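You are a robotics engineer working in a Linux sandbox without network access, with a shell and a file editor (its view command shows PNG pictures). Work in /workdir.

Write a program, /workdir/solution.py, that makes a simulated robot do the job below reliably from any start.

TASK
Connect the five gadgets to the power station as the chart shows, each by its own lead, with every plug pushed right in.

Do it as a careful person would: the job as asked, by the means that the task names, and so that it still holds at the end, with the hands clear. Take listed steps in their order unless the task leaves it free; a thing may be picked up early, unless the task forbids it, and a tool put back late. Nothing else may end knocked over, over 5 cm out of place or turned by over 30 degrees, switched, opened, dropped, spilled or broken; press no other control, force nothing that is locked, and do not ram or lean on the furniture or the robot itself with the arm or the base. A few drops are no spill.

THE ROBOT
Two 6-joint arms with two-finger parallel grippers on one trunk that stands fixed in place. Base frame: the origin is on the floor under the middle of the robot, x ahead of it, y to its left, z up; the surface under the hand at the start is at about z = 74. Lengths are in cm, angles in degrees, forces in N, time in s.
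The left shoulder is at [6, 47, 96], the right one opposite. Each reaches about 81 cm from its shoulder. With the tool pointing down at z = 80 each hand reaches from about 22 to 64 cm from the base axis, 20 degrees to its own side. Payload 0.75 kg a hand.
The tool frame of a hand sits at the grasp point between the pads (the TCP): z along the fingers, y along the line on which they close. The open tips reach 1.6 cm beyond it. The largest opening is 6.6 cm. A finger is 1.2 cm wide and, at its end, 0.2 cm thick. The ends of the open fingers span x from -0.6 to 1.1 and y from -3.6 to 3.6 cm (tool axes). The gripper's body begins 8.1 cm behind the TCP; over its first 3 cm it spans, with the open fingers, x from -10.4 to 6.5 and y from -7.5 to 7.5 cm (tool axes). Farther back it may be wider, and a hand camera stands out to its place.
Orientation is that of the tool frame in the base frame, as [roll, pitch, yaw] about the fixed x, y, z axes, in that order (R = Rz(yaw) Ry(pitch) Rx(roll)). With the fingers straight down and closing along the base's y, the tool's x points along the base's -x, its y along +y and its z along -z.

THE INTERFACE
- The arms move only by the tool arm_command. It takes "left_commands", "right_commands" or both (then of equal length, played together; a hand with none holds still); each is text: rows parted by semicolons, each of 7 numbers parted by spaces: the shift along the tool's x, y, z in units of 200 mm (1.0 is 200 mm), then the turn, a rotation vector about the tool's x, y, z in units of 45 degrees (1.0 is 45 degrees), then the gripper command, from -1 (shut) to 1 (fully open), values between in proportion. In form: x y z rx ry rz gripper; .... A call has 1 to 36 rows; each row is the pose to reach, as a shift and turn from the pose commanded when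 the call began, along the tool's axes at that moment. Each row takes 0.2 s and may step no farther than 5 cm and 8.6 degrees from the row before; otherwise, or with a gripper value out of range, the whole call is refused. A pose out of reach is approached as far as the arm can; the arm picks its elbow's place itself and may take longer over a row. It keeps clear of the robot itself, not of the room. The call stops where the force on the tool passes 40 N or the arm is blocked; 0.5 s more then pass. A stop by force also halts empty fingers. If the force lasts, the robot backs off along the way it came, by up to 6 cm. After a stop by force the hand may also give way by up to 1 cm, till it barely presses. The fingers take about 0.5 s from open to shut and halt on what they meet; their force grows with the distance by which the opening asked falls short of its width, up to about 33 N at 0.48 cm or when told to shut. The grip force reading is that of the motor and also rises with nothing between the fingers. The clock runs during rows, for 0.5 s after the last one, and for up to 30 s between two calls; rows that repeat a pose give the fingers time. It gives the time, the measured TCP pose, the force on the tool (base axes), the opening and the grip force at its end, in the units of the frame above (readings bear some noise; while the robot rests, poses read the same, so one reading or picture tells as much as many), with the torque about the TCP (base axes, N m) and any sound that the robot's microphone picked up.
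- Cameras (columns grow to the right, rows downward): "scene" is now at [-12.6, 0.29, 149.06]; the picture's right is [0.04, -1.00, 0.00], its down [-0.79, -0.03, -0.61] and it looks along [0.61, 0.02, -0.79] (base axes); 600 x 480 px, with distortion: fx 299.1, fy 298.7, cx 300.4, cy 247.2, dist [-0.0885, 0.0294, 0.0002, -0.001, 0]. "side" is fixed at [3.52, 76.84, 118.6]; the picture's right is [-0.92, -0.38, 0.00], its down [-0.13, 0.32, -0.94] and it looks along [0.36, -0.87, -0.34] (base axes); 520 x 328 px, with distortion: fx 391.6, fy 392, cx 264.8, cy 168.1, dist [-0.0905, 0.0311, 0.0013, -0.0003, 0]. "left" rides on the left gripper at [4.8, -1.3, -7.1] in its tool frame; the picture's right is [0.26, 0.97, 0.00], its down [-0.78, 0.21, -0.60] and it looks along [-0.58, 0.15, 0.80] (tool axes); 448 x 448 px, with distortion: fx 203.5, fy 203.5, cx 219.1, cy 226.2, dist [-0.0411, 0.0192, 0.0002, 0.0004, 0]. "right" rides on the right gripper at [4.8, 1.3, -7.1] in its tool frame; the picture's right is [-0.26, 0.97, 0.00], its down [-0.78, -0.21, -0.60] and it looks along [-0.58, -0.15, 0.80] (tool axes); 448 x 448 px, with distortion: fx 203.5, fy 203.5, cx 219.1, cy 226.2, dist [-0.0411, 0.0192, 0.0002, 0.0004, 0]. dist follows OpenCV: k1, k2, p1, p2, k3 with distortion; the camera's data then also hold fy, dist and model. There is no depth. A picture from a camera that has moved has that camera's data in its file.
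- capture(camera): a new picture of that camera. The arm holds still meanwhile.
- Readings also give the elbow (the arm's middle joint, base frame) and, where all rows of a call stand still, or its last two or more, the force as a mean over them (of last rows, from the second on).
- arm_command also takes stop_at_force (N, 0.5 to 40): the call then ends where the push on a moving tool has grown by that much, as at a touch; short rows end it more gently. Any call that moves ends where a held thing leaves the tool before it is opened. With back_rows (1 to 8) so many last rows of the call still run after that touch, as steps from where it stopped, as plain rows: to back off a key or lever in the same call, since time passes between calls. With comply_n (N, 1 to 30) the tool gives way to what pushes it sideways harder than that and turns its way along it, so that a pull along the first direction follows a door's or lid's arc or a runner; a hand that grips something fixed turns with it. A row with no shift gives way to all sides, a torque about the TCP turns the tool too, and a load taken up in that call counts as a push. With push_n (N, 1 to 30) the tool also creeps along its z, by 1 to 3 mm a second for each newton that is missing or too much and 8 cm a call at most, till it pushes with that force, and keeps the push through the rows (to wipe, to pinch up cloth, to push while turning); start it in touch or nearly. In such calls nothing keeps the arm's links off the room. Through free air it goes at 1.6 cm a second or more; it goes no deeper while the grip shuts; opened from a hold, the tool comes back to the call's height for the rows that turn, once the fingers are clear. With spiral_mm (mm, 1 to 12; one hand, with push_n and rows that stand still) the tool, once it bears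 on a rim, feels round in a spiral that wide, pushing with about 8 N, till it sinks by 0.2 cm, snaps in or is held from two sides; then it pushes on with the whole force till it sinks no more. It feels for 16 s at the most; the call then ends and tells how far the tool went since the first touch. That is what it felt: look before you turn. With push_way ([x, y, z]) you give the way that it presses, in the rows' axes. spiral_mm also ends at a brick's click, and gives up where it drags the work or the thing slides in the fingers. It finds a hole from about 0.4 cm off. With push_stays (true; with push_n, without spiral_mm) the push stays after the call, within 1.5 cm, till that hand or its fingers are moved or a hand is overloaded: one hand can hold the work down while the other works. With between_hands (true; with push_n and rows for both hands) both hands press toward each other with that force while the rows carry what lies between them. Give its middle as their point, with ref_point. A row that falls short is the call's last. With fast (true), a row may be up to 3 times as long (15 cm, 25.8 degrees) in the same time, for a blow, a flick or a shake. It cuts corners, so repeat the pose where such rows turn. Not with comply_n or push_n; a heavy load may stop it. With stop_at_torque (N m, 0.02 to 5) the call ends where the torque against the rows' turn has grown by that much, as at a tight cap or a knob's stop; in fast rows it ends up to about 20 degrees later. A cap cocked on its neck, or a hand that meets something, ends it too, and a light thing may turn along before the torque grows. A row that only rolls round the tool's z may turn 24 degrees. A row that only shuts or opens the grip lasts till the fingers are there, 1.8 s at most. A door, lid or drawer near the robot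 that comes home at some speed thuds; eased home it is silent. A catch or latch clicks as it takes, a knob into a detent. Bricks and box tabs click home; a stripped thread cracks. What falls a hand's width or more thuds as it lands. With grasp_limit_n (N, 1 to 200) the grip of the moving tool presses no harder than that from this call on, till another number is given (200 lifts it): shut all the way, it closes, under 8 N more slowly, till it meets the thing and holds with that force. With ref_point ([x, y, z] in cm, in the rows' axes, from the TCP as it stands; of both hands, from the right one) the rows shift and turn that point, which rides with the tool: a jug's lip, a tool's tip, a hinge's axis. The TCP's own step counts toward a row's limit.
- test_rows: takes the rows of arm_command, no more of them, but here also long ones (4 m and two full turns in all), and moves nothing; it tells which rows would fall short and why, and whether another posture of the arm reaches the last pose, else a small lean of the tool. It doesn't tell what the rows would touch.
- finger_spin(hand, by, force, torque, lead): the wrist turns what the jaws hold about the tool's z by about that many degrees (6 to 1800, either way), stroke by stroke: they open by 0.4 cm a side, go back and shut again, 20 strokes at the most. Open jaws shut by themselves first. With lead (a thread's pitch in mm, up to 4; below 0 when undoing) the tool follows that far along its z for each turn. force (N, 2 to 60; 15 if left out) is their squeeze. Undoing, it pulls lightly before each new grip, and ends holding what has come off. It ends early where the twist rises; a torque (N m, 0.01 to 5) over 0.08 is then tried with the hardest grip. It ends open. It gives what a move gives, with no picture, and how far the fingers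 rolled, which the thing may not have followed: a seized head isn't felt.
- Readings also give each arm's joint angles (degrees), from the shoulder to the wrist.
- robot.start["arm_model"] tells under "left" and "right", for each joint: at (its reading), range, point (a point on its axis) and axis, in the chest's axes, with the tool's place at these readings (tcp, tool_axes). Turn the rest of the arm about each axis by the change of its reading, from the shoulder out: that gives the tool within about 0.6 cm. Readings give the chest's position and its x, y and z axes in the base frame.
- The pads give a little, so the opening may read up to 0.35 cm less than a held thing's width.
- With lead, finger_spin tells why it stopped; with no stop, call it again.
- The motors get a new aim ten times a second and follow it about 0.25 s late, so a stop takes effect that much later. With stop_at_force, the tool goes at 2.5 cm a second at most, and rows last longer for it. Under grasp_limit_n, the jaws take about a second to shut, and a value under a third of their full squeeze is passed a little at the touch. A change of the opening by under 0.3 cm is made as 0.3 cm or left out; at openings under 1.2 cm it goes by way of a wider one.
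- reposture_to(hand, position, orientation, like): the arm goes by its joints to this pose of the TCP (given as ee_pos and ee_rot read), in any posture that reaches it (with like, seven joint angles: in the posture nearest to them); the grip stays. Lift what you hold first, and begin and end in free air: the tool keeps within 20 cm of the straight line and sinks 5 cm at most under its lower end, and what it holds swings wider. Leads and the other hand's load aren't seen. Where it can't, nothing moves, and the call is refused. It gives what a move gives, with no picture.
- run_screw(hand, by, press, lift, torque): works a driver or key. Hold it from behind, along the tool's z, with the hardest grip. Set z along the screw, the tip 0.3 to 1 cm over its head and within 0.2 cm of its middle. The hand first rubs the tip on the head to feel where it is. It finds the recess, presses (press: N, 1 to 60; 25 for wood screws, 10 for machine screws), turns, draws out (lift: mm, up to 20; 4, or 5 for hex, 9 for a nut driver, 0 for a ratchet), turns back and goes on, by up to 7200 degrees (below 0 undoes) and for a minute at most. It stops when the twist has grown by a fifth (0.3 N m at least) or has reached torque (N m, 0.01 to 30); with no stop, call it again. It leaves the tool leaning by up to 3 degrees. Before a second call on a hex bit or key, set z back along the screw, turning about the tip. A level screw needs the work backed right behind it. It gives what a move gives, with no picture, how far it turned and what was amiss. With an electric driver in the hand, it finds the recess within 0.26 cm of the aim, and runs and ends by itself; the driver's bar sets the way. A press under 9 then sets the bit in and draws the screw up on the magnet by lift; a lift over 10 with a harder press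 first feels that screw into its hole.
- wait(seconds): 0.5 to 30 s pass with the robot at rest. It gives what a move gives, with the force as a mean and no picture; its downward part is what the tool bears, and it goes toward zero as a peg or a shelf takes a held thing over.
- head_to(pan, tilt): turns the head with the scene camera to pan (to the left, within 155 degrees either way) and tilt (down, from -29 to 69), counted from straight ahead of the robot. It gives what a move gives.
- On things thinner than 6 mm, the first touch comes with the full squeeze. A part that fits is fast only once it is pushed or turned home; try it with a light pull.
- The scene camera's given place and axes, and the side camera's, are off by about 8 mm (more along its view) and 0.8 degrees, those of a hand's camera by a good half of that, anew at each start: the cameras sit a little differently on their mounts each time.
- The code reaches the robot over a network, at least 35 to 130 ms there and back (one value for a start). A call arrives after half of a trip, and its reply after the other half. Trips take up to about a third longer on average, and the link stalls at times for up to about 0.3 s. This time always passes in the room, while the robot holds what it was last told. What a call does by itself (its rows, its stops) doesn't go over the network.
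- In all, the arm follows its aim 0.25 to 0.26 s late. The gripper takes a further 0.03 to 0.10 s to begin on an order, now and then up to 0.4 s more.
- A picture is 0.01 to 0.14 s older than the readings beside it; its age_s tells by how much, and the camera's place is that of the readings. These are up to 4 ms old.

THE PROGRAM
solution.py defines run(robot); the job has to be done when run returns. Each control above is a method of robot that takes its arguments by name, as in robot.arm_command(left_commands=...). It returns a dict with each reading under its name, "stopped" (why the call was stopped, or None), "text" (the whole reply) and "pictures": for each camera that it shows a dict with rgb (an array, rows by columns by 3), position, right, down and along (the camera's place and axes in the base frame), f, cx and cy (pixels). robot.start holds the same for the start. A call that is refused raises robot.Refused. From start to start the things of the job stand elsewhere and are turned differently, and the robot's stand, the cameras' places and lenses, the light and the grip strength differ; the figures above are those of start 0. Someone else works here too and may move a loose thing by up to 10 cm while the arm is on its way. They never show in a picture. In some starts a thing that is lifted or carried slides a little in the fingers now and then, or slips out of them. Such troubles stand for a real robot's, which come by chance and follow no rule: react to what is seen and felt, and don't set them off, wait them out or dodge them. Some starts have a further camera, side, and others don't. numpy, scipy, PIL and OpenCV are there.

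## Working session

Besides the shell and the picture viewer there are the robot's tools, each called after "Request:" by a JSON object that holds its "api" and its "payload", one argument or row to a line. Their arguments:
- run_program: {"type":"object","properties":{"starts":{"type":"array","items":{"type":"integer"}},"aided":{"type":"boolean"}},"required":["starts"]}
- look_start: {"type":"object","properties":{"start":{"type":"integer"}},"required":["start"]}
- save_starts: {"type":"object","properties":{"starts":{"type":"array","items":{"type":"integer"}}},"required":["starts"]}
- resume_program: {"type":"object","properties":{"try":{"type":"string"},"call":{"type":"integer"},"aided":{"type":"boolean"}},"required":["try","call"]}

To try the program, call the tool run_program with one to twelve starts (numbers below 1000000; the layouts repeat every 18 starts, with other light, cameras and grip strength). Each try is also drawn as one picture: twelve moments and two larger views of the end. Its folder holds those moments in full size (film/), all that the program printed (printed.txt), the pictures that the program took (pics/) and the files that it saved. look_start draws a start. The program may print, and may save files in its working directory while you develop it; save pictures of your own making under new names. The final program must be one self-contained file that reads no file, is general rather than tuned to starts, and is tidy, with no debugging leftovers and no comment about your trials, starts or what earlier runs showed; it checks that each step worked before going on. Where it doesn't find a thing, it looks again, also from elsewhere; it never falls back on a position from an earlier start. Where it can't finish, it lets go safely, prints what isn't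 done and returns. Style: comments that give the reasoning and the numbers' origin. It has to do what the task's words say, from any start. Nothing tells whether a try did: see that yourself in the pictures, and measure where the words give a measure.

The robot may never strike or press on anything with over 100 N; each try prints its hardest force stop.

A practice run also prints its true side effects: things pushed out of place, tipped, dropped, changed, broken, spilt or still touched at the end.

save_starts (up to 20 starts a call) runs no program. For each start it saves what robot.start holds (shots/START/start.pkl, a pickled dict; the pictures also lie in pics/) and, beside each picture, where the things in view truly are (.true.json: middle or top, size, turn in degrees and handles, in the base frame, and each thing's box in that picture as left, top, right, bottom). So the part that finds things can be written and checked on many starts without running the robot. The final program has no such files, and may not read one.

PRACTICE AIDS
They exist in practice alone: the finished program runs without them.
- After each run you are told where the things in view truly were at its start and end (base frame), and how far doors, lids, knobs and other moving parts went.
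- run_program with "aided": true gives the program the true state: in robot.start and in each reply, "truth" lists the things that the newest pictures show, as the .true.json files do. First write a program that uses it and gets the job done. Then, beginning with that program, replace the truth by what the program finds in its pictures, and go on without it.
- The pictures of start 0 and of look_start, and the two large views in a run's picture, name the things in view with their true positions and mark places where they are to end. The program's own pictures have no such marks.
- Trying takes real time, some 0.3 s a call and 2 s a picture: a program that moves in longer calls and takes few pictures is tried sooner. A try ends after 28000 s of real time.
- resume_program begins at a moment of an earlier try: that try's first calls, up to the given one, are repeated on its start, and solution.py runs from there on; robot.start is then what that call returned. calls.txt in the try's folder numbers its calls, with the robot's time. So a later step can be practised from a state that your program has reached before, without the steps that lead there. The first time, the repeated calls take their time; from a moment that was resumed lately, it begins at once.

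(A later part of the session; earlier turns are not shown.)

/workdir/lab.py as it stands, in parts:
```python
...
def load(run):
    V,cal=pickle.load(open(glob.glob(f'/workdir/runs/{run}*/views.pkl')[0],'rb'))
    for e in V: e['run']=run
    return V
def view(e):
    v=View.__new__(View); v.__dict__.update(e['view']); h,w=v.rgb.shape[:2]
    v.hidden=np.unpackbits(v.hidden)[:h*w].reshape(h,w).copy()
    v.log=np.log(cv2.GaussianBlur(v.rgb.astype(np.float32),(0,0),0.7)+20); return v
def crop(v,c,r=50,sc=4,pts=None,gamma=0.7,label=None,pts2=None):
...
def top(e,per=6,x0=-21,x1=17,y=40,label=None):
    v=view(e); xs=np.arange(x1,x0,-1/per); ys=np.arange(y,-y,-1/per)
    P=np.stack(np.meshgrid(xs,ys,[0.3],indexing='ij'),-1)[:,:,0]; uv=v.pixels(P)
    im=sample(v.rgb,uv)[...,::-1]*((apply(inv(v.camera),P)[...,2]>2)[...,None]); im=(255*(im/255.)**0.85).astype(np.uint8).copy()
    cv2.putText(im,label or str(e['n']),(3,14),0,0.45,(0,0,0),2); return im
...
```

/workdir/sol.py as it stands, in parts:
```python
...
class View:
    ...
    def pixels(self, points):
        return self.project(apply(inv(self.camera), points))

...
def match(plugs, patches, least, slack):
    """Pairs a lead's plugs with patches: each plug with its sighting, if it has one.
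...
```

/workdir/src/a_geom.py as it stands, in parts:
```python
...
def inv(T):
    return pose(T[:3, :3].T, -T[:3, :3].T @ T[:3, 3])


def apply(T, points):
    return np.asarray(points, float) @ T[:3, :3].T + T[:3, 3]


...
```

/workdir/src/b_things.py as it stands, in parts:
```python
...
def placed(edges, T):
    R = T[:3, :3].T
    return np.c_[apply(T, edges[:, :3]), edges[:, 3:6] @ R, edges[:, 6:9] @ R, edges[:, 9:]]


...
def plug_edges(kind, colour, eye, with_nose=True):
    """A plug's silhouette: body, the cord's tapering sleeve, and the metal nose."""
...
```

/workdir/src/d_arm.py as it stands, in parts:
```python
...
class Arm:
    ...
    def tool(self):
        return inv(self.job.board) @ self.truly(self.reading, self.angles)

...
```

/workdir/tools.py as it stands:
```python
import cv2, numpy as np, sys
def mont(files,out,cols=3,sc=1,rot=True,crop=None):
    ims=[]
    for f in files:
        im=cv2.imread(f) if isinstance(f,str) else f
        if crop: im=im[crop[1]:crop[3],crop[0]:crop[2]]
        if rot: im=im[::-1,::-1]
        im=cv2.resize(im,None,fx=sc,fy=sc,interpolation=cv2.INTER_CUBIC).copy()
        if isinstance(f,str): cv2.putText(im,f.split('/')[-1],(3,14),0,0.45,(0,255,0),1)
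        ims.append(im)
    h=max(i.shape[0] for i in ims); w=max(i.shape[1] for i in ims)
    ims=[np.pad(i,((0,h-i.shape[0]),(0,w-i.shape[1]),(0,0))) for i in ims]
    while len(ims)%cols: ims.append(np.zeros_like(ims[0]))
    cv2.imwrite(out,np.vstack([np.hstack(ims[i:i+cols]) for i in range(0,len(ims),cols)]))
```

Request:
{"api": "run_program", "payload": {
  "starts": [2,0,3],
  "aided": true
}}

```text
start 2: the program ran to its end; ended at 863 s after 762 calls; force stops 27, the hardest at 40 N; side effects: none; picture: runs/019_start2/film.png
truly, at the start (base frame, cm): red charging lead middle [27.2, -20.5, 75.1]; red wide plug middle [38.6, -17.6, 75.3], turned -90.0 degrees; red small plug middle [38.6, -23.4, 75.5], turned -90.0 degrees; yellow charging lead middle [27.2, 20.0, 75.1]; yellow wide plug middle [38.6, 22.9, 75.3], turned -90.0 degrees; yellow small plug middle [38.5, 17.1, 75.3], turned -90.0 degrees; black charging lead middle [27.2, 6.5, 75.1]; black wide plug middle [38.6, 9.4, 75.3], turned -90.0 degrees; black small plug middle [38.6, 3.6, 75.5], turned -90.0 degrees; white charging lead middle [27.2, -34.0, 75.1]; white wide plug middle [38.6, -31.1, 75.3], turned -90.0 degrees; white small plug middle [38.5, -36.9, 75.3], turned -90.0 degrees; purple charging lead middle [27.2, -7.0, 75.1]; purple wide plug middle [38.6, -4.1, 75.3], turned -90.0 degrees; purple small plug middle [38.5, -9.9, 75.3], turned -90.0 degrees; charging board middle [37.7, -7.0, 76.0], turned -90.0 degrees
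truly, at the end (base frame, cm): red charging lead middle [37.7, -9.4, 76.1]; red wide plug middle [45.0, 3.5, 78.0], turned -88.0 degrees; red small plug middle [49.7, -19.8, 77.1], turned -93.0 degrees; yellow charging lead middle [39.9, 12.6, 77.4]; yellow wide plug middle [45.0, -0.1, 78.1], turned -93.0 degrees; yellow small plug middle [50.6, 23.4, 77.1], turned -88.0 degrees; black charging lead middle [37.6, -16.8, 75.6]; black wide plug middle [38.4, 2.4, 75.3], turned -6.0 degrees; black small plug middle [49.1, -29.5, 77.1], turned -92.0 degrees; white charging lead middle [39.2, 3.5, 76.9]; white wide plug middle [45.0, -7.8, 78.1], turned -91.0 degrees; white small plug middle [48.6, 12.3, 75.6], turned -74.0 degrees; purple charging lead middle [36.7, -24.3, 76.0]; purple wide plug middle [44.9, -11.7, 78.1], turned -89.0 degrees; purple small plug middle [45.5, -38.8, 77.1], turned -92.0 degrees; battery pack middle [51.9, -39.0, 76.9], turned -91.0 degrees
 [ 3. 34.] 0.0
[400 t473] direct yellow small plug left 15
[440 t512] result yellow small plug True 28 [-0.94 -0.01 -0.04]
[447 t522] direct yellow wide plug left 17
[449] cords yellow wide plug 5 1.59
  [484] STOP stopped in row 4 (left hand): the force on the tool passed i
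  [486] STOP stopped in row 4 (left hand): the force on the tool passed i
  [489] STOP stopped in row 3 (left hand): the force on the tool passed i
[489 t566] result yellow wide plug True 35 [-1.42 -0.31  0.05]
[496 t577] direct white wide plug right 15
[498] cords white wide plug 9 0.81
  [536] STOP stopped in row 3 (right hand): the force on the tool passed 
  [538] STOP stopped in row 3 (right hand): the force on the tool passed 
[540 t622] result white wide plug False 35 [-0.3  -0.19  0.44]
[542 t624] backed [ 0.4  -0.05 -0.17]
  [569] STOP stopped in row 3 (right hand): the force on the tool passed 
[571 t652] result white wide plug False 32 [-0.27 -0.19  0.44]
[573 t654] backed [ 0.02  0.03 -0.05]
[600 t681] result white wide plug True 28 [-1.15  0.08  0.07]
[609 t696] carry white small plug right 15 [-4.   12.52] 30.0
[611] cords white small plug 17 0.9
[630 t725] direct white small plug left 15
  [669] STOP stopped in row 4 (left hand): the force on the tool passed i
  [670] STOP stopped in row 2 (left hand): the force on the tool passed i
  [671] STOP stopped in row 3 (left hand): the force on the tool passed i
  [673] STOP stopped in row 2 (left hand): the force on the tool passed i
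  [675] STOP stopped in row 3 (left hand): the force on the tool passed i
[677 t776] result white small plug False 35 [-1.68 -0.15 -0.31]
[679 t778] backed [ 0.9   0.03 -0.03]
  [704] STOP stopped in row 2 (left hand): the force on the tool passed i
  [705] STOP stopped in row 2 (left hand): the force on the tool passed i
  [706] STOP stopped in row 3 (left hand): the force on the tool passed i
  [708] STOP stopped in row 3 (left hand): the force on the tool passed i
  [710] STOP stopped in row 3 (left hand): the force on the tool passed i
  [712] STOP stopped in row 4 (left hand): the force on the tool passed i
[714 t813] result white small plug False 35 [-1.93  0.06 -0.41]
[716 t815] backed [ 0.08 -0.04 -0.11]
[741 t839] result white small plug False 23 [-1.62 -0.03 -0.07]
[743 t841] backed [ 0.34  0.04 -0.11]
the white small plug did not go into its socket
[747 t846] direct white small plug left 19
the fingers closed to 0.72 cm on the white small plug
real 739 sim 862.4 calls 762 home 7 pops 0

start 0: the program ran to its end; ended at 782 s after 681 calls; force stops 12, the hardest at 40 N; side effects: none; picture: runs/019_start0/film.png
truly, at the start (base frame, cm): red charging lead middle [27.2, -15.5, 75.1]; red wide plug middle [38.6, -12.6, 75.3], turned -90.0 degrees; red small plug middle [38.6, -18.4, 75.5], turned -90.0 degrees; yellow charging lead middle [27.2, 25.0, 75.1]; yellow wide plug middle [38.6, 27.9, 75.3], turned -90.0 degrees; yellow small plug middle [38.5, 22.1, 75.3], turned -90.0 degrees; black charging lead middle [27.2, 11.5, 75.1]; black wide plug middle [38.6, 14.4, 75.3], turned -90.0 degrees; black small plug middle [38.6, 8.6, 75.5], turned -90.0 degrees; white charging lead middle [27.2, -29.0, 75.1]; white wide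 plug middle [38.6, -26.1, 75.3], turned -90.0 degrees; white small plug middle [38.5, -31.9, 75.3], turned -90.0 degrees; purple charging lead middle [27.2, -2.0, 75.1]; purple wide plug middle [38.6, 0.9, 75.3], turned -90.0 degrees; purple small plug middle [38.5, -4.9, 75.3], turned -90.0 degrees; charging board middle [37.7, -2.0, 76.0], turned -90.0 degrees
truly, at the end (base frame, cm): red charging lead middle [36.7, -15.8, 75.5]; red wide plug middle [42.7, -5.1, 75.3], turned -66.0 degrees; red small plug middle [49.2, -15.1, 77.1], turned -87.0 degrees; yellow charging lead middle [41.5, 18.5, 77.1]; yellow wide plug middle [46.6, 5.4, 78.1], turned -93.0 degrees; yellow small plug middle [53.0, 28.6, 77.1], turned -91.0 degrees; black charging lead middle [38.7, -11.5, 76.3]; black wide plug middle [46.4, 1.5, 78.1], turned -92.0 degrees; black small plug middle [49.6, -24.1, 77.1], turned -94.0 degrees; white charging lead middle [42.1, 9.5, 76.6]; white wide plug middle [46.2, -2.2, 78.1], turned -95.0 degrees; white small plug middle [52.7, 18.0, 77.1], turned -89.0 degrees; purple charging lead middle [37.0, -19.0, 76.1]; purple wide plug middle [46.0, -6.2, 78.1], turned -87.0 degrees; purple small plug middle [45.7, -33.4, 77.1], turned -95.0 degrees; battery pack middle [52.1, -33.8, 76.9], turned -93.0 degrees
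]
[100 t121] carry red wide plug right 15 [-1.    6.77] 0.0
[121 t146] direct red wide plug left 15
[162 t190] result red wide plug True 28 [-1.17 -0.03  0.01]
[169 t202] carry white small plug right 15 [  4.  -27.8] 0.0
[193 t231] direct purple small plug right 15
  [207] heard: pop
[232 t271] result purple small plug True 23 [-0.69 -0.11  0.08]
[239 t283] direct purple wide plug right 15
[280 t329] result purple wide plug True 28 [-0.79 -0.08 -0.  ]
[287 t341] carry black small plug left 20 [-1. -3.] 0.0
[289] cords black small plug 6 1.0
[311 t372] direct black wide plug left 15
  [350] STOP stopped in row 4 (left hand): the force on the tool passed i
  [352] STOP stopped in row 3 (left hand): the force on the tool passed i
[352 t413] result black wide plug True 32 [-1.11 -0.22 -0.05]
[359 t425] direct black small plug right 15
[361] cords black small plug 20 0.88
[398 t464] result black small plug True 23 [-0.79  0.04 -0.11]
[405 t474] carry yellow wide plug left 15 [ 1. 18.] 0.0
[407] cords yellow wide plug 3 1.26
[429 t503] direct yellow small plug left 15
[468 t541] result yellow small plug True 23 [-1.09  0.02  0.05]
[475 t552] direct yellow wide plug left 15
[515 t595] result yellow wide plug True 28 [-1.13 -0.01  0.03]
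[522 t605] direct white wide plug right 15
[524] cords white wide plug 2 1.09
[562 t646] result white wide plug True 28 [-0.93  0.09  0.06]
[571 t660] carry white small plug right 15 [-2.    4.03] 0.0
[592 t688] direct white small plug left 15
  [631] STOP stopped in row 4 (left hand): the force on the tool passed i
  [633] STOP stopped in row 4 (left hand): the force on the tool passed i
  [635] STOP stopped in row 3 (left hand): the force on the tool passed i
  [637] STOP stopped in row 4 (left hand): the force on the tool passed i
  [639] STOP stopped in row 3 (left hand): the force on the tool passed i
[641 t742] result white small plug False 35 [-1.45 -0.13 -0.01]
[643 t744] backed [0.59 0.02 0.1 ]
  [668] STOP stopped in row 3 (left hand): the force on the tool passed i
  [670] STOP stopped in row 3 (left hand): the force on the tool passed i
  [672] STOP stopped in row 2 (left hand): the force on the tool passed i
  [674] STOP stopped in row 3 (left hand): the force on the tool passed i
  [676] STOP stopped in row 3 (left hand): the force on the tool passed i
[676 t775] result white small plug True 35 [-2.68 -0.13 -0.54]
[681 t782] board moved [ 1.31  0.56  0.    0.    0.   -0.03]
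real 628 sim 781.9 calls 681 home 10 pops 1

start 3: the program ran to its end; ended at 944 s after 745 calls; force stops 16, the hardest at 40 N; side effects: none; picture: runs/019_start3/film.png
truly, at the start (base frame, cm): red charging lead middle [32.2, -10.5, 75.1]; red wide plug middle [43.6, -7.6, 75.3], turned -90.0 degrees; red small plug middle [43.6, -13.4, 75.5], turned -90.0 degrees; yellow charging lead middle [32.2, 30.0, 75.1]; yellow wide plug middle [43.6, 32.9, 75.3], turned -90.0 degrees; yellow small plug middle [43.5, 27.1, 75.3], turned -90.0 degrees; black charging lead middle [32.2, 16.5, 75.1]; black wide plug middle [43.6, 19.4, 75.3], turned -90.0 degrees; black small plug middle [43.6, 13.6, 75.5], turned -90.0 degrees; white charging lead middle [32.2, -24.0, 75.1]; white wide plug middle [43.6, -21.1, 75.3], turned -90.0 degrees; white small plug middle [43.5, -26.9, 75.3], turned -90.0 degrees; purple charging lead middle [32.2, 3.0, 75.1]; purple wide plug middle [43.6, 5.9, 75.3], turned -90.0 degrees; purple small plug middle [43.5, 0.1, 75.3], turned -90.0 degrees; charging board middle [42.7, 3.0, 76.0], turned -90.0 degrees
truly, at the end (base frame, cm): red charging lead middle [40.9, -13.4, 75.4]; red wide plug middle [42.4, -2.2, 75.3], turned -46.0 degrees; red small plug middle [54.4, -10.2, 77.1], turned -87.0 degrees; yellow charging lead middle [45.3, 22.4, 76.3]; yellow wide plug middle [49.6, 9.8, 78.1], turned -91.0 degrees; yellow small plug middle [55.0, 33.5, 77.0], turned -89.0 degrees; black charging lead middle [42.0, -9.1, 75.6]; black wide plug middle [48.3, 6.2, 75.3], turned -53.0 degrees; black small plug middle [54.0, -19.5, 77.1], turned -91.0 degrees; white charging lead middle [44.9, 20.1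, 75.6]; white wide plug middle [43.6, 8.4, 75.4], turned 128.0 degrees; white small plug middle [56.0, 22.9, 77.1], turned -88.0 degrees; purple charging lead middle [41.1, -15.1, 76.1]; purple wide plug middle [49.6, -1.7, 78.1], turned -89.0 degrees; purple small plug middle [50.3, -28.9, 77.1], turned -93.0 degrees; travel speaker middle [59.2, 33.6, 78.6], turned -90.0 degrees
 small plug True 28 [-0.53  0.06 -0.04]
[288 t369] direct purple wide plug right 20
  [327] STOP stopped in row 3 (right hand): the force on the tool passed 
  [330] STOP stopped in row 3 (right hand): the force on the tool passed 
  [332] STOP stopped in row 3 (right hand): the force on the tool passed 
[332 t420] result purple wide plug True 35 [-1.11  0.01  0.03]
[341 t437] carry white wide plug right 15 [-2.   -0.45] 0.0
[364 t467] carry white wide plug right 15 [-3.   -2.88] 0.0
[387 t494] carry white wide plug right 21 [-2.    2.56] 15.0
[409 t525] direct white wide plug left 22
the fingers closed to 1.76 cm on the white wide plug
[423 t542] direct white wide plug left 22
the fingers closed to 1.75 cm on the white wide plug
[442 t570] carry black small plug left 15 [ 1.   -0.73] 0.0
[463 t595] direct black small plug right 21
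[503 t643] result black small plug True 23 [-0.9  -0.06 -0.06]
[510 t655] direct black wide plug left 15
  [548] STOP stopped in row 3 (left hand): the force on the tool passed i
  [550] STOP stopped in row 3 (left hand): the force on the tool passed i
  [552] STOP stopped in row 4 (left hand): the force on the tool passed i
  [555] STOP stopped in row 3 (left hand): the force on the tool passed i
[557 t708] result black wide plug False 35 [-0.7  -0.07 -0.24]
[559 t710] backed [-0.71  0.33 -0.  ]
  [565] STOP stopped in row 4 (left hand): the force on the tool passed i
  [567] STOP stopped in row 4 (left hand): the force on the tool passed i
  [569] STOP stopped in row 2 (left hand): the force on the tool passed i
  [571] STOP stopped in row 3 (left hand): the force on the tool passed i
  [573] STOP stopped in row 3 (left hand): the force on the tool passed i
[575 t731] result black wide plug False 35 [-2.53  0.38 -0.5 ]
[584 t747] carry white small plug right 22 [-2.    7.32] 45.0
[606 t782] direct white small plug left 15
[608] cords white small plug 13 0.77
  [644] STOP stopped in row 3 (left hand): the force on the tool passed i
  [646] STOP stopped in row 3 (left hand): the force on the tool passed i
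[646 t826] result white small plug True 28 [-1.12 -0.04  0.02]
[653 t837] direct yellow wide plug left 15
  [693] STOP stopped in row 3 (left hand): the force on the tool passed i
[693 t880] result yellow wide plug True 32 [-1.06 -0.02 -0.01]
[700 t891] direct yellow small plug left 15
[702] cords yellow small plug 9 0.73
[740 t937] result yellow small plug True 28 [-1.02 -0.08 -0.07]
real 691 sim 944.0 calls 745 home 7 pops 0
```

```bash
cd /workdir && cat > tmp/pushes.py <<'E'
import sys,re,glob
for run in sys.argv[1:]:
    row=[]; print(run)
    for l in open(glob.glob(f'runs/{run}*/log.txt')[0]):
        m=re.match(r'\[(\d+)\] push (\d+) \[(.*?)\] ([\d.]+)',l)
        if m: v=[round(100*float(x)) for x in m[3].split()]; row.append(f'{m[2] if int(m[2])>8 else ""}{":" if int(m[2])>8 else ""}{-v[0]},{v[1]},{v[2]}')
        elif ' direct ' in l: w=l.split(); head=f'{w[0]}{w[2][:2]}{w[3][0]} {w[5][0]}{w[6]}'
        elif ' result ' in l: print(head,' '.join(row),'OK' if 'True' in l else 'FAIL'); row=[]
E
./py tmp/pushes.py 019_start2 019_start0 019_start3; ./py -c "
from lab import *
mont([top(e,5,x0=-17,x1=19) for r in ('019_start0','019_start2') for e in load(r) if e['tag']=='survey'][1:],'tmp/b.png',4,1,rot=False)"
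```

```text
019_start2
[50]res r15 -2,5,1 19,12,-4 46,1,-9 58,-4,3 74,0,12 18:96,-2,5 23:134,-3,-10 OK
[97]rew r20 9,-3,0 41,7,-8 64,-9,20 71,-6,18 18:72,-9,21 23:93,-2,19 28:96,-3,19 32:98,4,17 35:100,5,18 FAIL
[97]rew r20 7,-10,-1 41,5,0 55,-8,25 66,-5,28 18:69,-6,28 23:78,-2,26 28:85,-2,27 32:84,9,26 35:108,8,26 FAIL
[97]rew r20 140,-4,10 157,-37,14 161,-40,15 178,-48,17 181,-48,17 18:225,-36,14 23:254,-29,14 28:261,-30,13 32:267,-30,13 35:270,-30,13 FAIL
[224]pus r15 -10,-7,-5 -2,-2,-3 16,-2,2 20,-4,2 31,-7,0 18:77,-9,-6 OK
[270]puw r15 1,5,9 8,6,8 18,3,6 24,4,6 32,-1,4 18:51,-1,5 23:106,-3,-28 OK
[317]bls r15 -9,-5,-13 -1,-9,-13 20,-3,-9 37,-2,-9 44,-3,-8 18:91,-2,-13 OK
[400]yes l15 8,1,3 22,-9,5 40,-8,8 43,-6,8 50,-1,9 18:71,-3,0 23:102,-5,-6 OK
[447]yew l17 0,-5,2 28,-14,-7 42,-8,5 62,-17,5 18:82,-25,6 23:95,-29,3 28:99,-29,3 32:142,-31,5 OK
[496]whw r15 10,-13,-8 19,-13,-6 23,-14,-2 24,-14,-2 25,-15,-1 18:26,-15,0 23:24,-16,11 28:28,-18,18 32:31,-21,41 FAIL
[496]whw r15 3,6,10 23,3,2 24,-5,14 25,-13,20 26,-13,21 18:26,-13,23 23:25,-13,23 28:29,-19,42 FAIL
[496]whw r15 -10,4,-4 21,20,-7 40,7,4 46,2,4 49,4,5 18:72,5,5 23:115,10,4 OK
[630]whs l15 2,2,1 26,-11,-9 64,-4,-12 66,-4,-11 71,-3,-9 18:88,-15,-8 23:91,-14,-6 28:102,-10,-8 32:170,-20,-38 FAIL
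[630]whs l15 8,3,4 25,-15,2 65,-24,-7 86,-11,-2 92,-9,-2 18:99,-4,-2 23:104,-3,-1 28:115,-4,-6 32:145,-5,-27 35:220,-6,-75 FAIL
[630]whs l15 3,3,-10 40,-15,-16 99,-12,-14 174,-13,-31 18:207,-19,-47 FAIL
019_start0
[50]res r15 3,4,10 29,6,-8 46,-5,1 46,-5,1 54,1,2 18:76,0,-3 23:82,0,-2 28:116,12,-3 OK
[121]rew l15 3,2,-6 18,-9,-2 36,-6,1 46,3,-1 62,2,0 18:83,3,2 23:118,-2,0 OK
[193]pus r15 -4,-11,-3 5,-12,-4 20,-13,7 29,-10,5 35,-11,9 18:69,-11,6 OK
[239]puw r15 -3,-16,0 1,-14,2 17,-14,4 16,-13,4 22,-12,4 18:39,-7,1 23:81,-7,1 OK
[311]blw l15 7,4,8 17,5,7 28,5,7 32,7,8 46,-4,6 18:63,-3,6 23:73,-4,7 28:111,-22,-5 OK
[359]bls r15 -6,6,7 -1,1,-3 17,1,2 22,2,0 36,2,1 18:84,0,-14 OK
[429]yes l15 3,10,1 38,17,-12 52,8,10 56,8,10 61,7,11 18:111,2,2 OK
[475]yew l15 -6,6,0 24,-16,-4 33,-3,3 44,-3,5 49,-1,5 18:66,1,5 23:115,-1,4 OK
[522]whw r15 2,4,5 15,2,6 20,1,5 25,3,5 27,4,5 18:52,10,6 23:95,11,7 OK
[592]whs l15 10,-2,-7 46,-9,-11 65,-2,-2 65,-2,-1 67,-2,-1 18:86,-7,1 23:88,-7,1 28:122,-5,-6 32:151,-6,-13 35:163,-16,1 FAIL
[592]whs l15 9,3,-21 36,-3,-20 90,-11,-6 104,-4,12 111,-4,11 18:119,-6,12 23:142,-5,8 28:196,-9,4 32:200,-9,0 35:268,-13,-54 OK
019_start3
[50]res r15 -2,-4,15 24,22,6 49,6,-4 67,-3,17 80,-5,16 18:101,-7,17 23:139,7,15 OK
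[240]pus r15 -11,-8,-3 -7,-10,-4 10,-8,-6 14,-7,-1 18,-4,-5 18:32,-6,-4 23:63,-7,-16 OK
[288]puw r20 -4,-20,-8 13,-8,0 23,-4,-1 38,7,-1 45,5,-2 18:67,3,-2 23:69,3,-1 28:83,2,-2 32:111,1,3 OK
[463]bls r21 -10,3,5 4,-6,-6 18,-5,-7 24,-2,-8 44,-6,-6 18:91,-4,-11 OK
[510]blw l15 -7,-3,0 16,-22,-2 33,1,4 43,2,6 46,2,5 18:65,-3,5 23:70,-1,-7 28:72,-2,-9 32:73,-2,-11 35:77,-2,-20 FAIL
[510]blw l15 113,-11,-25 145,7,-23 174,20,-24 192,32,-23 193,34,-22 18:193,33,-23 23:195,33,-23 28:202,38,-29 32:203,38,-30 35:255,38,-49 FAIL
[606]whs l15 6,12,8 23,-16,8 55,0,-4 62,1,-3 63,0,-3 18:85,-3,-1 23:112,-4,2 OK
[653]yew l15 6,1,-5 18,-8,-7 33,-4,2 38,-3,1 39,-3,-1 18:66,-4,0 23:80,-6,-2 28:106,-2,-1 OK
[700]yes l15 10,11,3 34,7,-11 45,-1,14 55,0,15 58,0,15 18:72,0,12 23:104,-3,-9 OK
```

View /workdir/tmp/b.png

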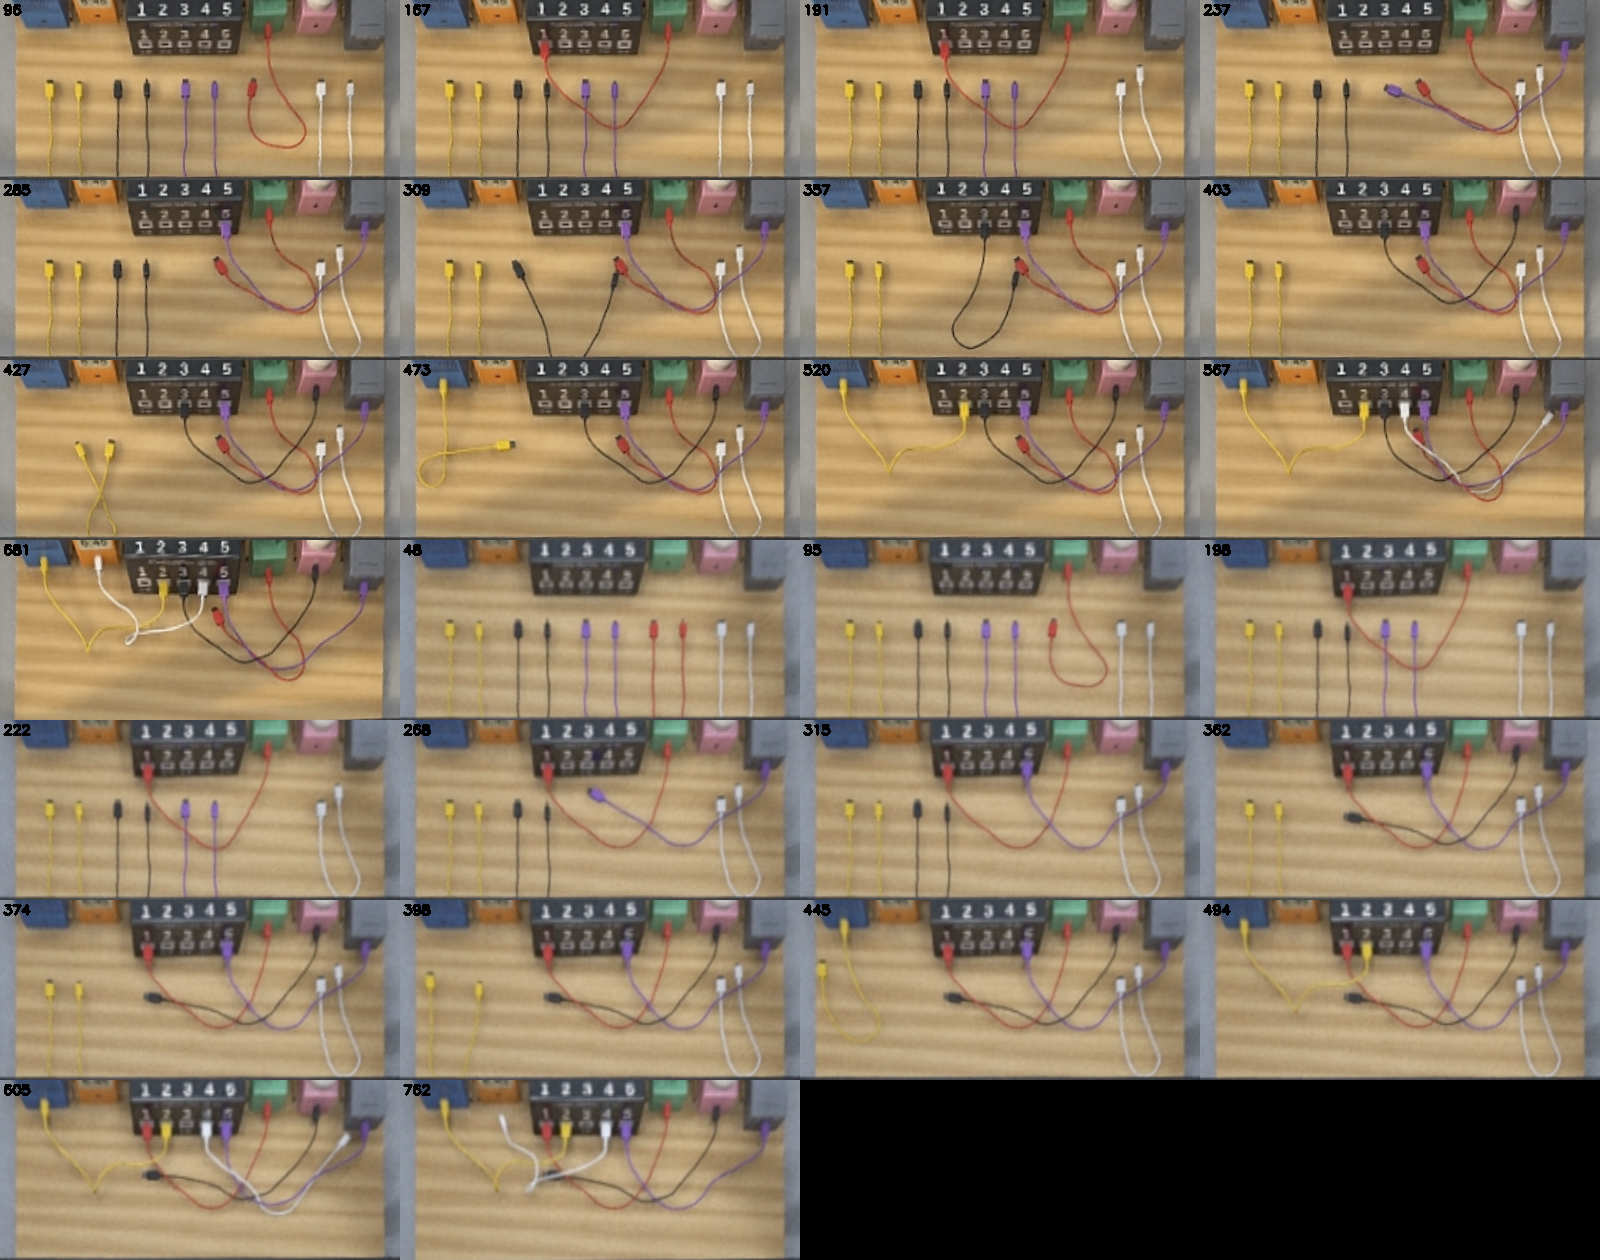

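```bash
cd /workdir && ./py -c "
from lab import *
V=load('019_start0'); ims=[]
for e in V:
    if e['tag']=='held' and 200<e['n']<212:
        v=view(e); ims.append(crop(v,np.array([224,224]),224,0.9,label=str(e['n'])))
for r,a,b in (('019_start0',600,670),('019_start2',655,680),('019_start3',630,640)):
  for e in load(r):
    if e['tag'] in('held','grip') and a<e['n']<b and (e['tag']=='grip' or (view(e).tool@e['held'])[0,3]>10.6):
        v=view(e); T=v.tool@e['held']; ed=placed(plug_edges(e['kind'],'white',apply(inv(T),v.camera[:3,3]),False),T)
        ims.append(crop(v,v.pixels(T[:3,3]),50,4,v.pixels(ed[:,:3]),label=r[-1]+' '+str(e['n'])+' %.2f'%v.gap))
mont(ims[:12],'tmp/a.png',4,1,rot=False)"; head -22 runs/019_start2/printed.txt | cut -c1-100 | grep -v STOP; sed -n '/^\[600\]/,/^\[630\]/p' runs/019_start0/log.txt | cut -c1-150
```

```text
[50 t66] direct red small plug right 15
[90 t104] result red small plug True 28 [-1.3  -0.   -0.08]
[97 t116] direct red wide plug right 20
[144 t164] result red wide plug False 35 [ 0.26 -0.55  0.22]
[146 t166] backed [ 0.29 -0.09 -0.07]
[179 t199] result red wide plug False 35 [-0.87  0.09  0.25]
[181 t201] backed [-1.16 -0.42 -0.12]
[193 t218] result red wide plug False 35 [-2.4  -0.22  0.12]
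[200 t230] carry white small plug right 15 [  4.  -27.8] 0.0
[224 t259] direct purple small plug right 15
[263 t299] result purple small plug True 23 [-0.78 -0.09 -0.03]
[270 t311] direct purple wide plug right 15
```

View /workdir/tmp/a.png

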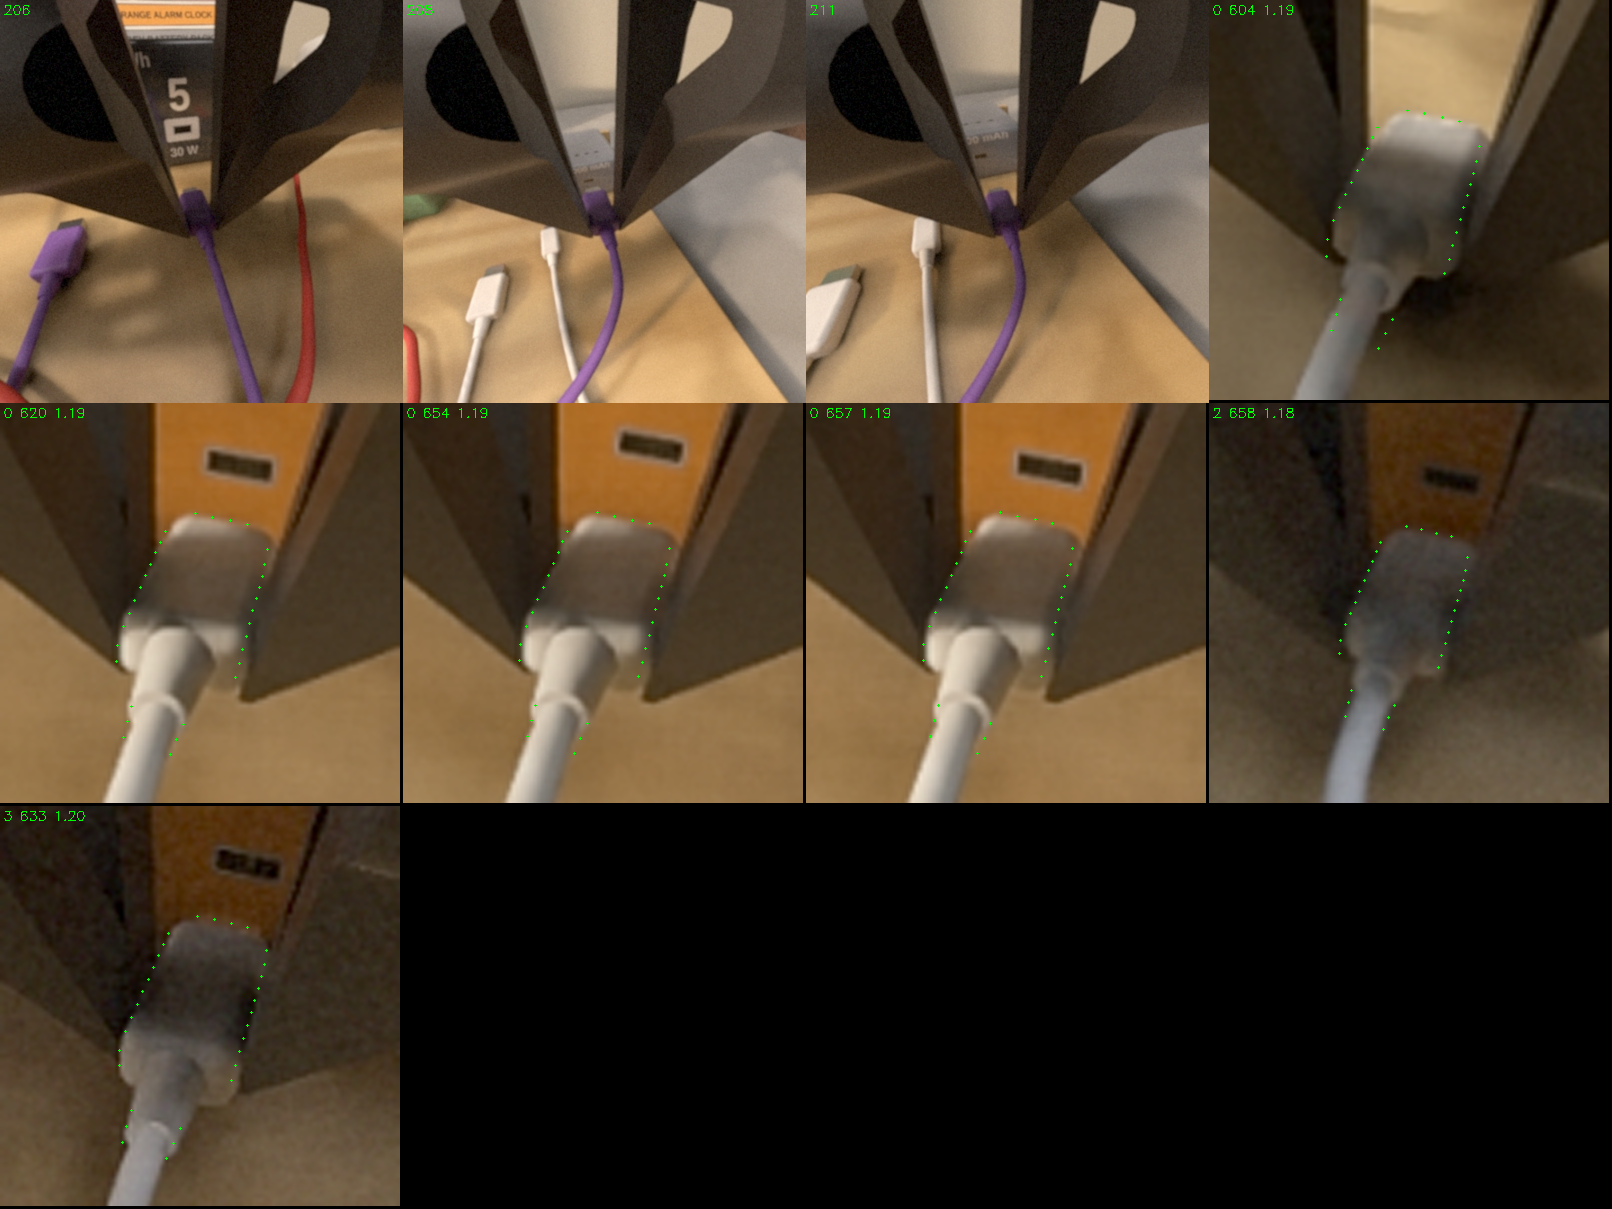

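```bash
cd /workdir && grep -E "^\[(60[4-9]|6[12][0-9]|630)\]" runs/019_start0/log.txt | cut -c1-170; sed -n '626,632p' runs/019_start0/calls.txt
```

```text
[604] grip 7 23 [-0.02  0.12  0.02 -0.06 -0.01 -0.56] -0.13 1.19 err [ 0.06  0.29 -0.38] 15.0
[606] held 13 23 [-0.01  0.01  0.01  0.02 -0.06 -0.04] err [ 0.15  0.36 -0.38] 14.8
[608] socket 15 18 [-0.2  -0.05  0.04  0.02 -0.03  0.18] [0.1  0.04 0.05]
[608] held 12 23 [ 0.01 -0.01  0.02  0.   -0.69  0.05] err [ 0.29  0.09 -0.29] 9.0
[611] socket 24 28 [-0.2  -0.08  0.03 -0.05  0.05  0.25] [0.05 0.02 0.02]
[611] held 12 23 [ 0.   -0.   -0.   -0.    0.02 -0.01] err [ 0.22  0.09 -0.36] 11.3
[614] socket 17 22 [-0.19 -0.08  0.04 -0.03  0.05  0.31] [0.04 0.02 0.02]
[614] held 12 21 [ 0.   -0.01  0.    0.   -0.05  0.18] err [ 0.3   0.07 -0.36] 10.9
[617] socket 17 22 [-0.2  -0.06  0.05  0.    0.06  0.35] [0.04 0.02 0.02]
[617] held 15 21 [ 0.   -0.    0.   -0.   -0.04  0.24] err [ 0.26  0.13 -0.3 ] 10.8
[620] socket 17 21 [-0.21 -0.07  0.04 -0.02  0.09  0.34] [0.03 0.02 0.02]
[620] held 17 21 [ 0.   -0.01  0.   -0.   -0.04  0.26] err [ 0.27  0.08 -0.33] 11.0
[626] push 2 [-0.1  -0.02 -0.07] 20.09
[627] push 4 [-0.46 -0.09 -0.11] 7.97
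[628] push 6 [-0.65 -0.02 -0.02] 16.7
[629] push 8 [-0.65 -0.02 -0.01] 22.38
[630] push 8 [-0.67 -0.02 -0.01] 32.68
626 723.2 s arm_command
627 724.6 s arm_command
628 727.0 s arm_command
629 728.3 s arm_command
630 729.7 s arm_command
631 730.9 s arm_command
632 731.9 s arm_command
```

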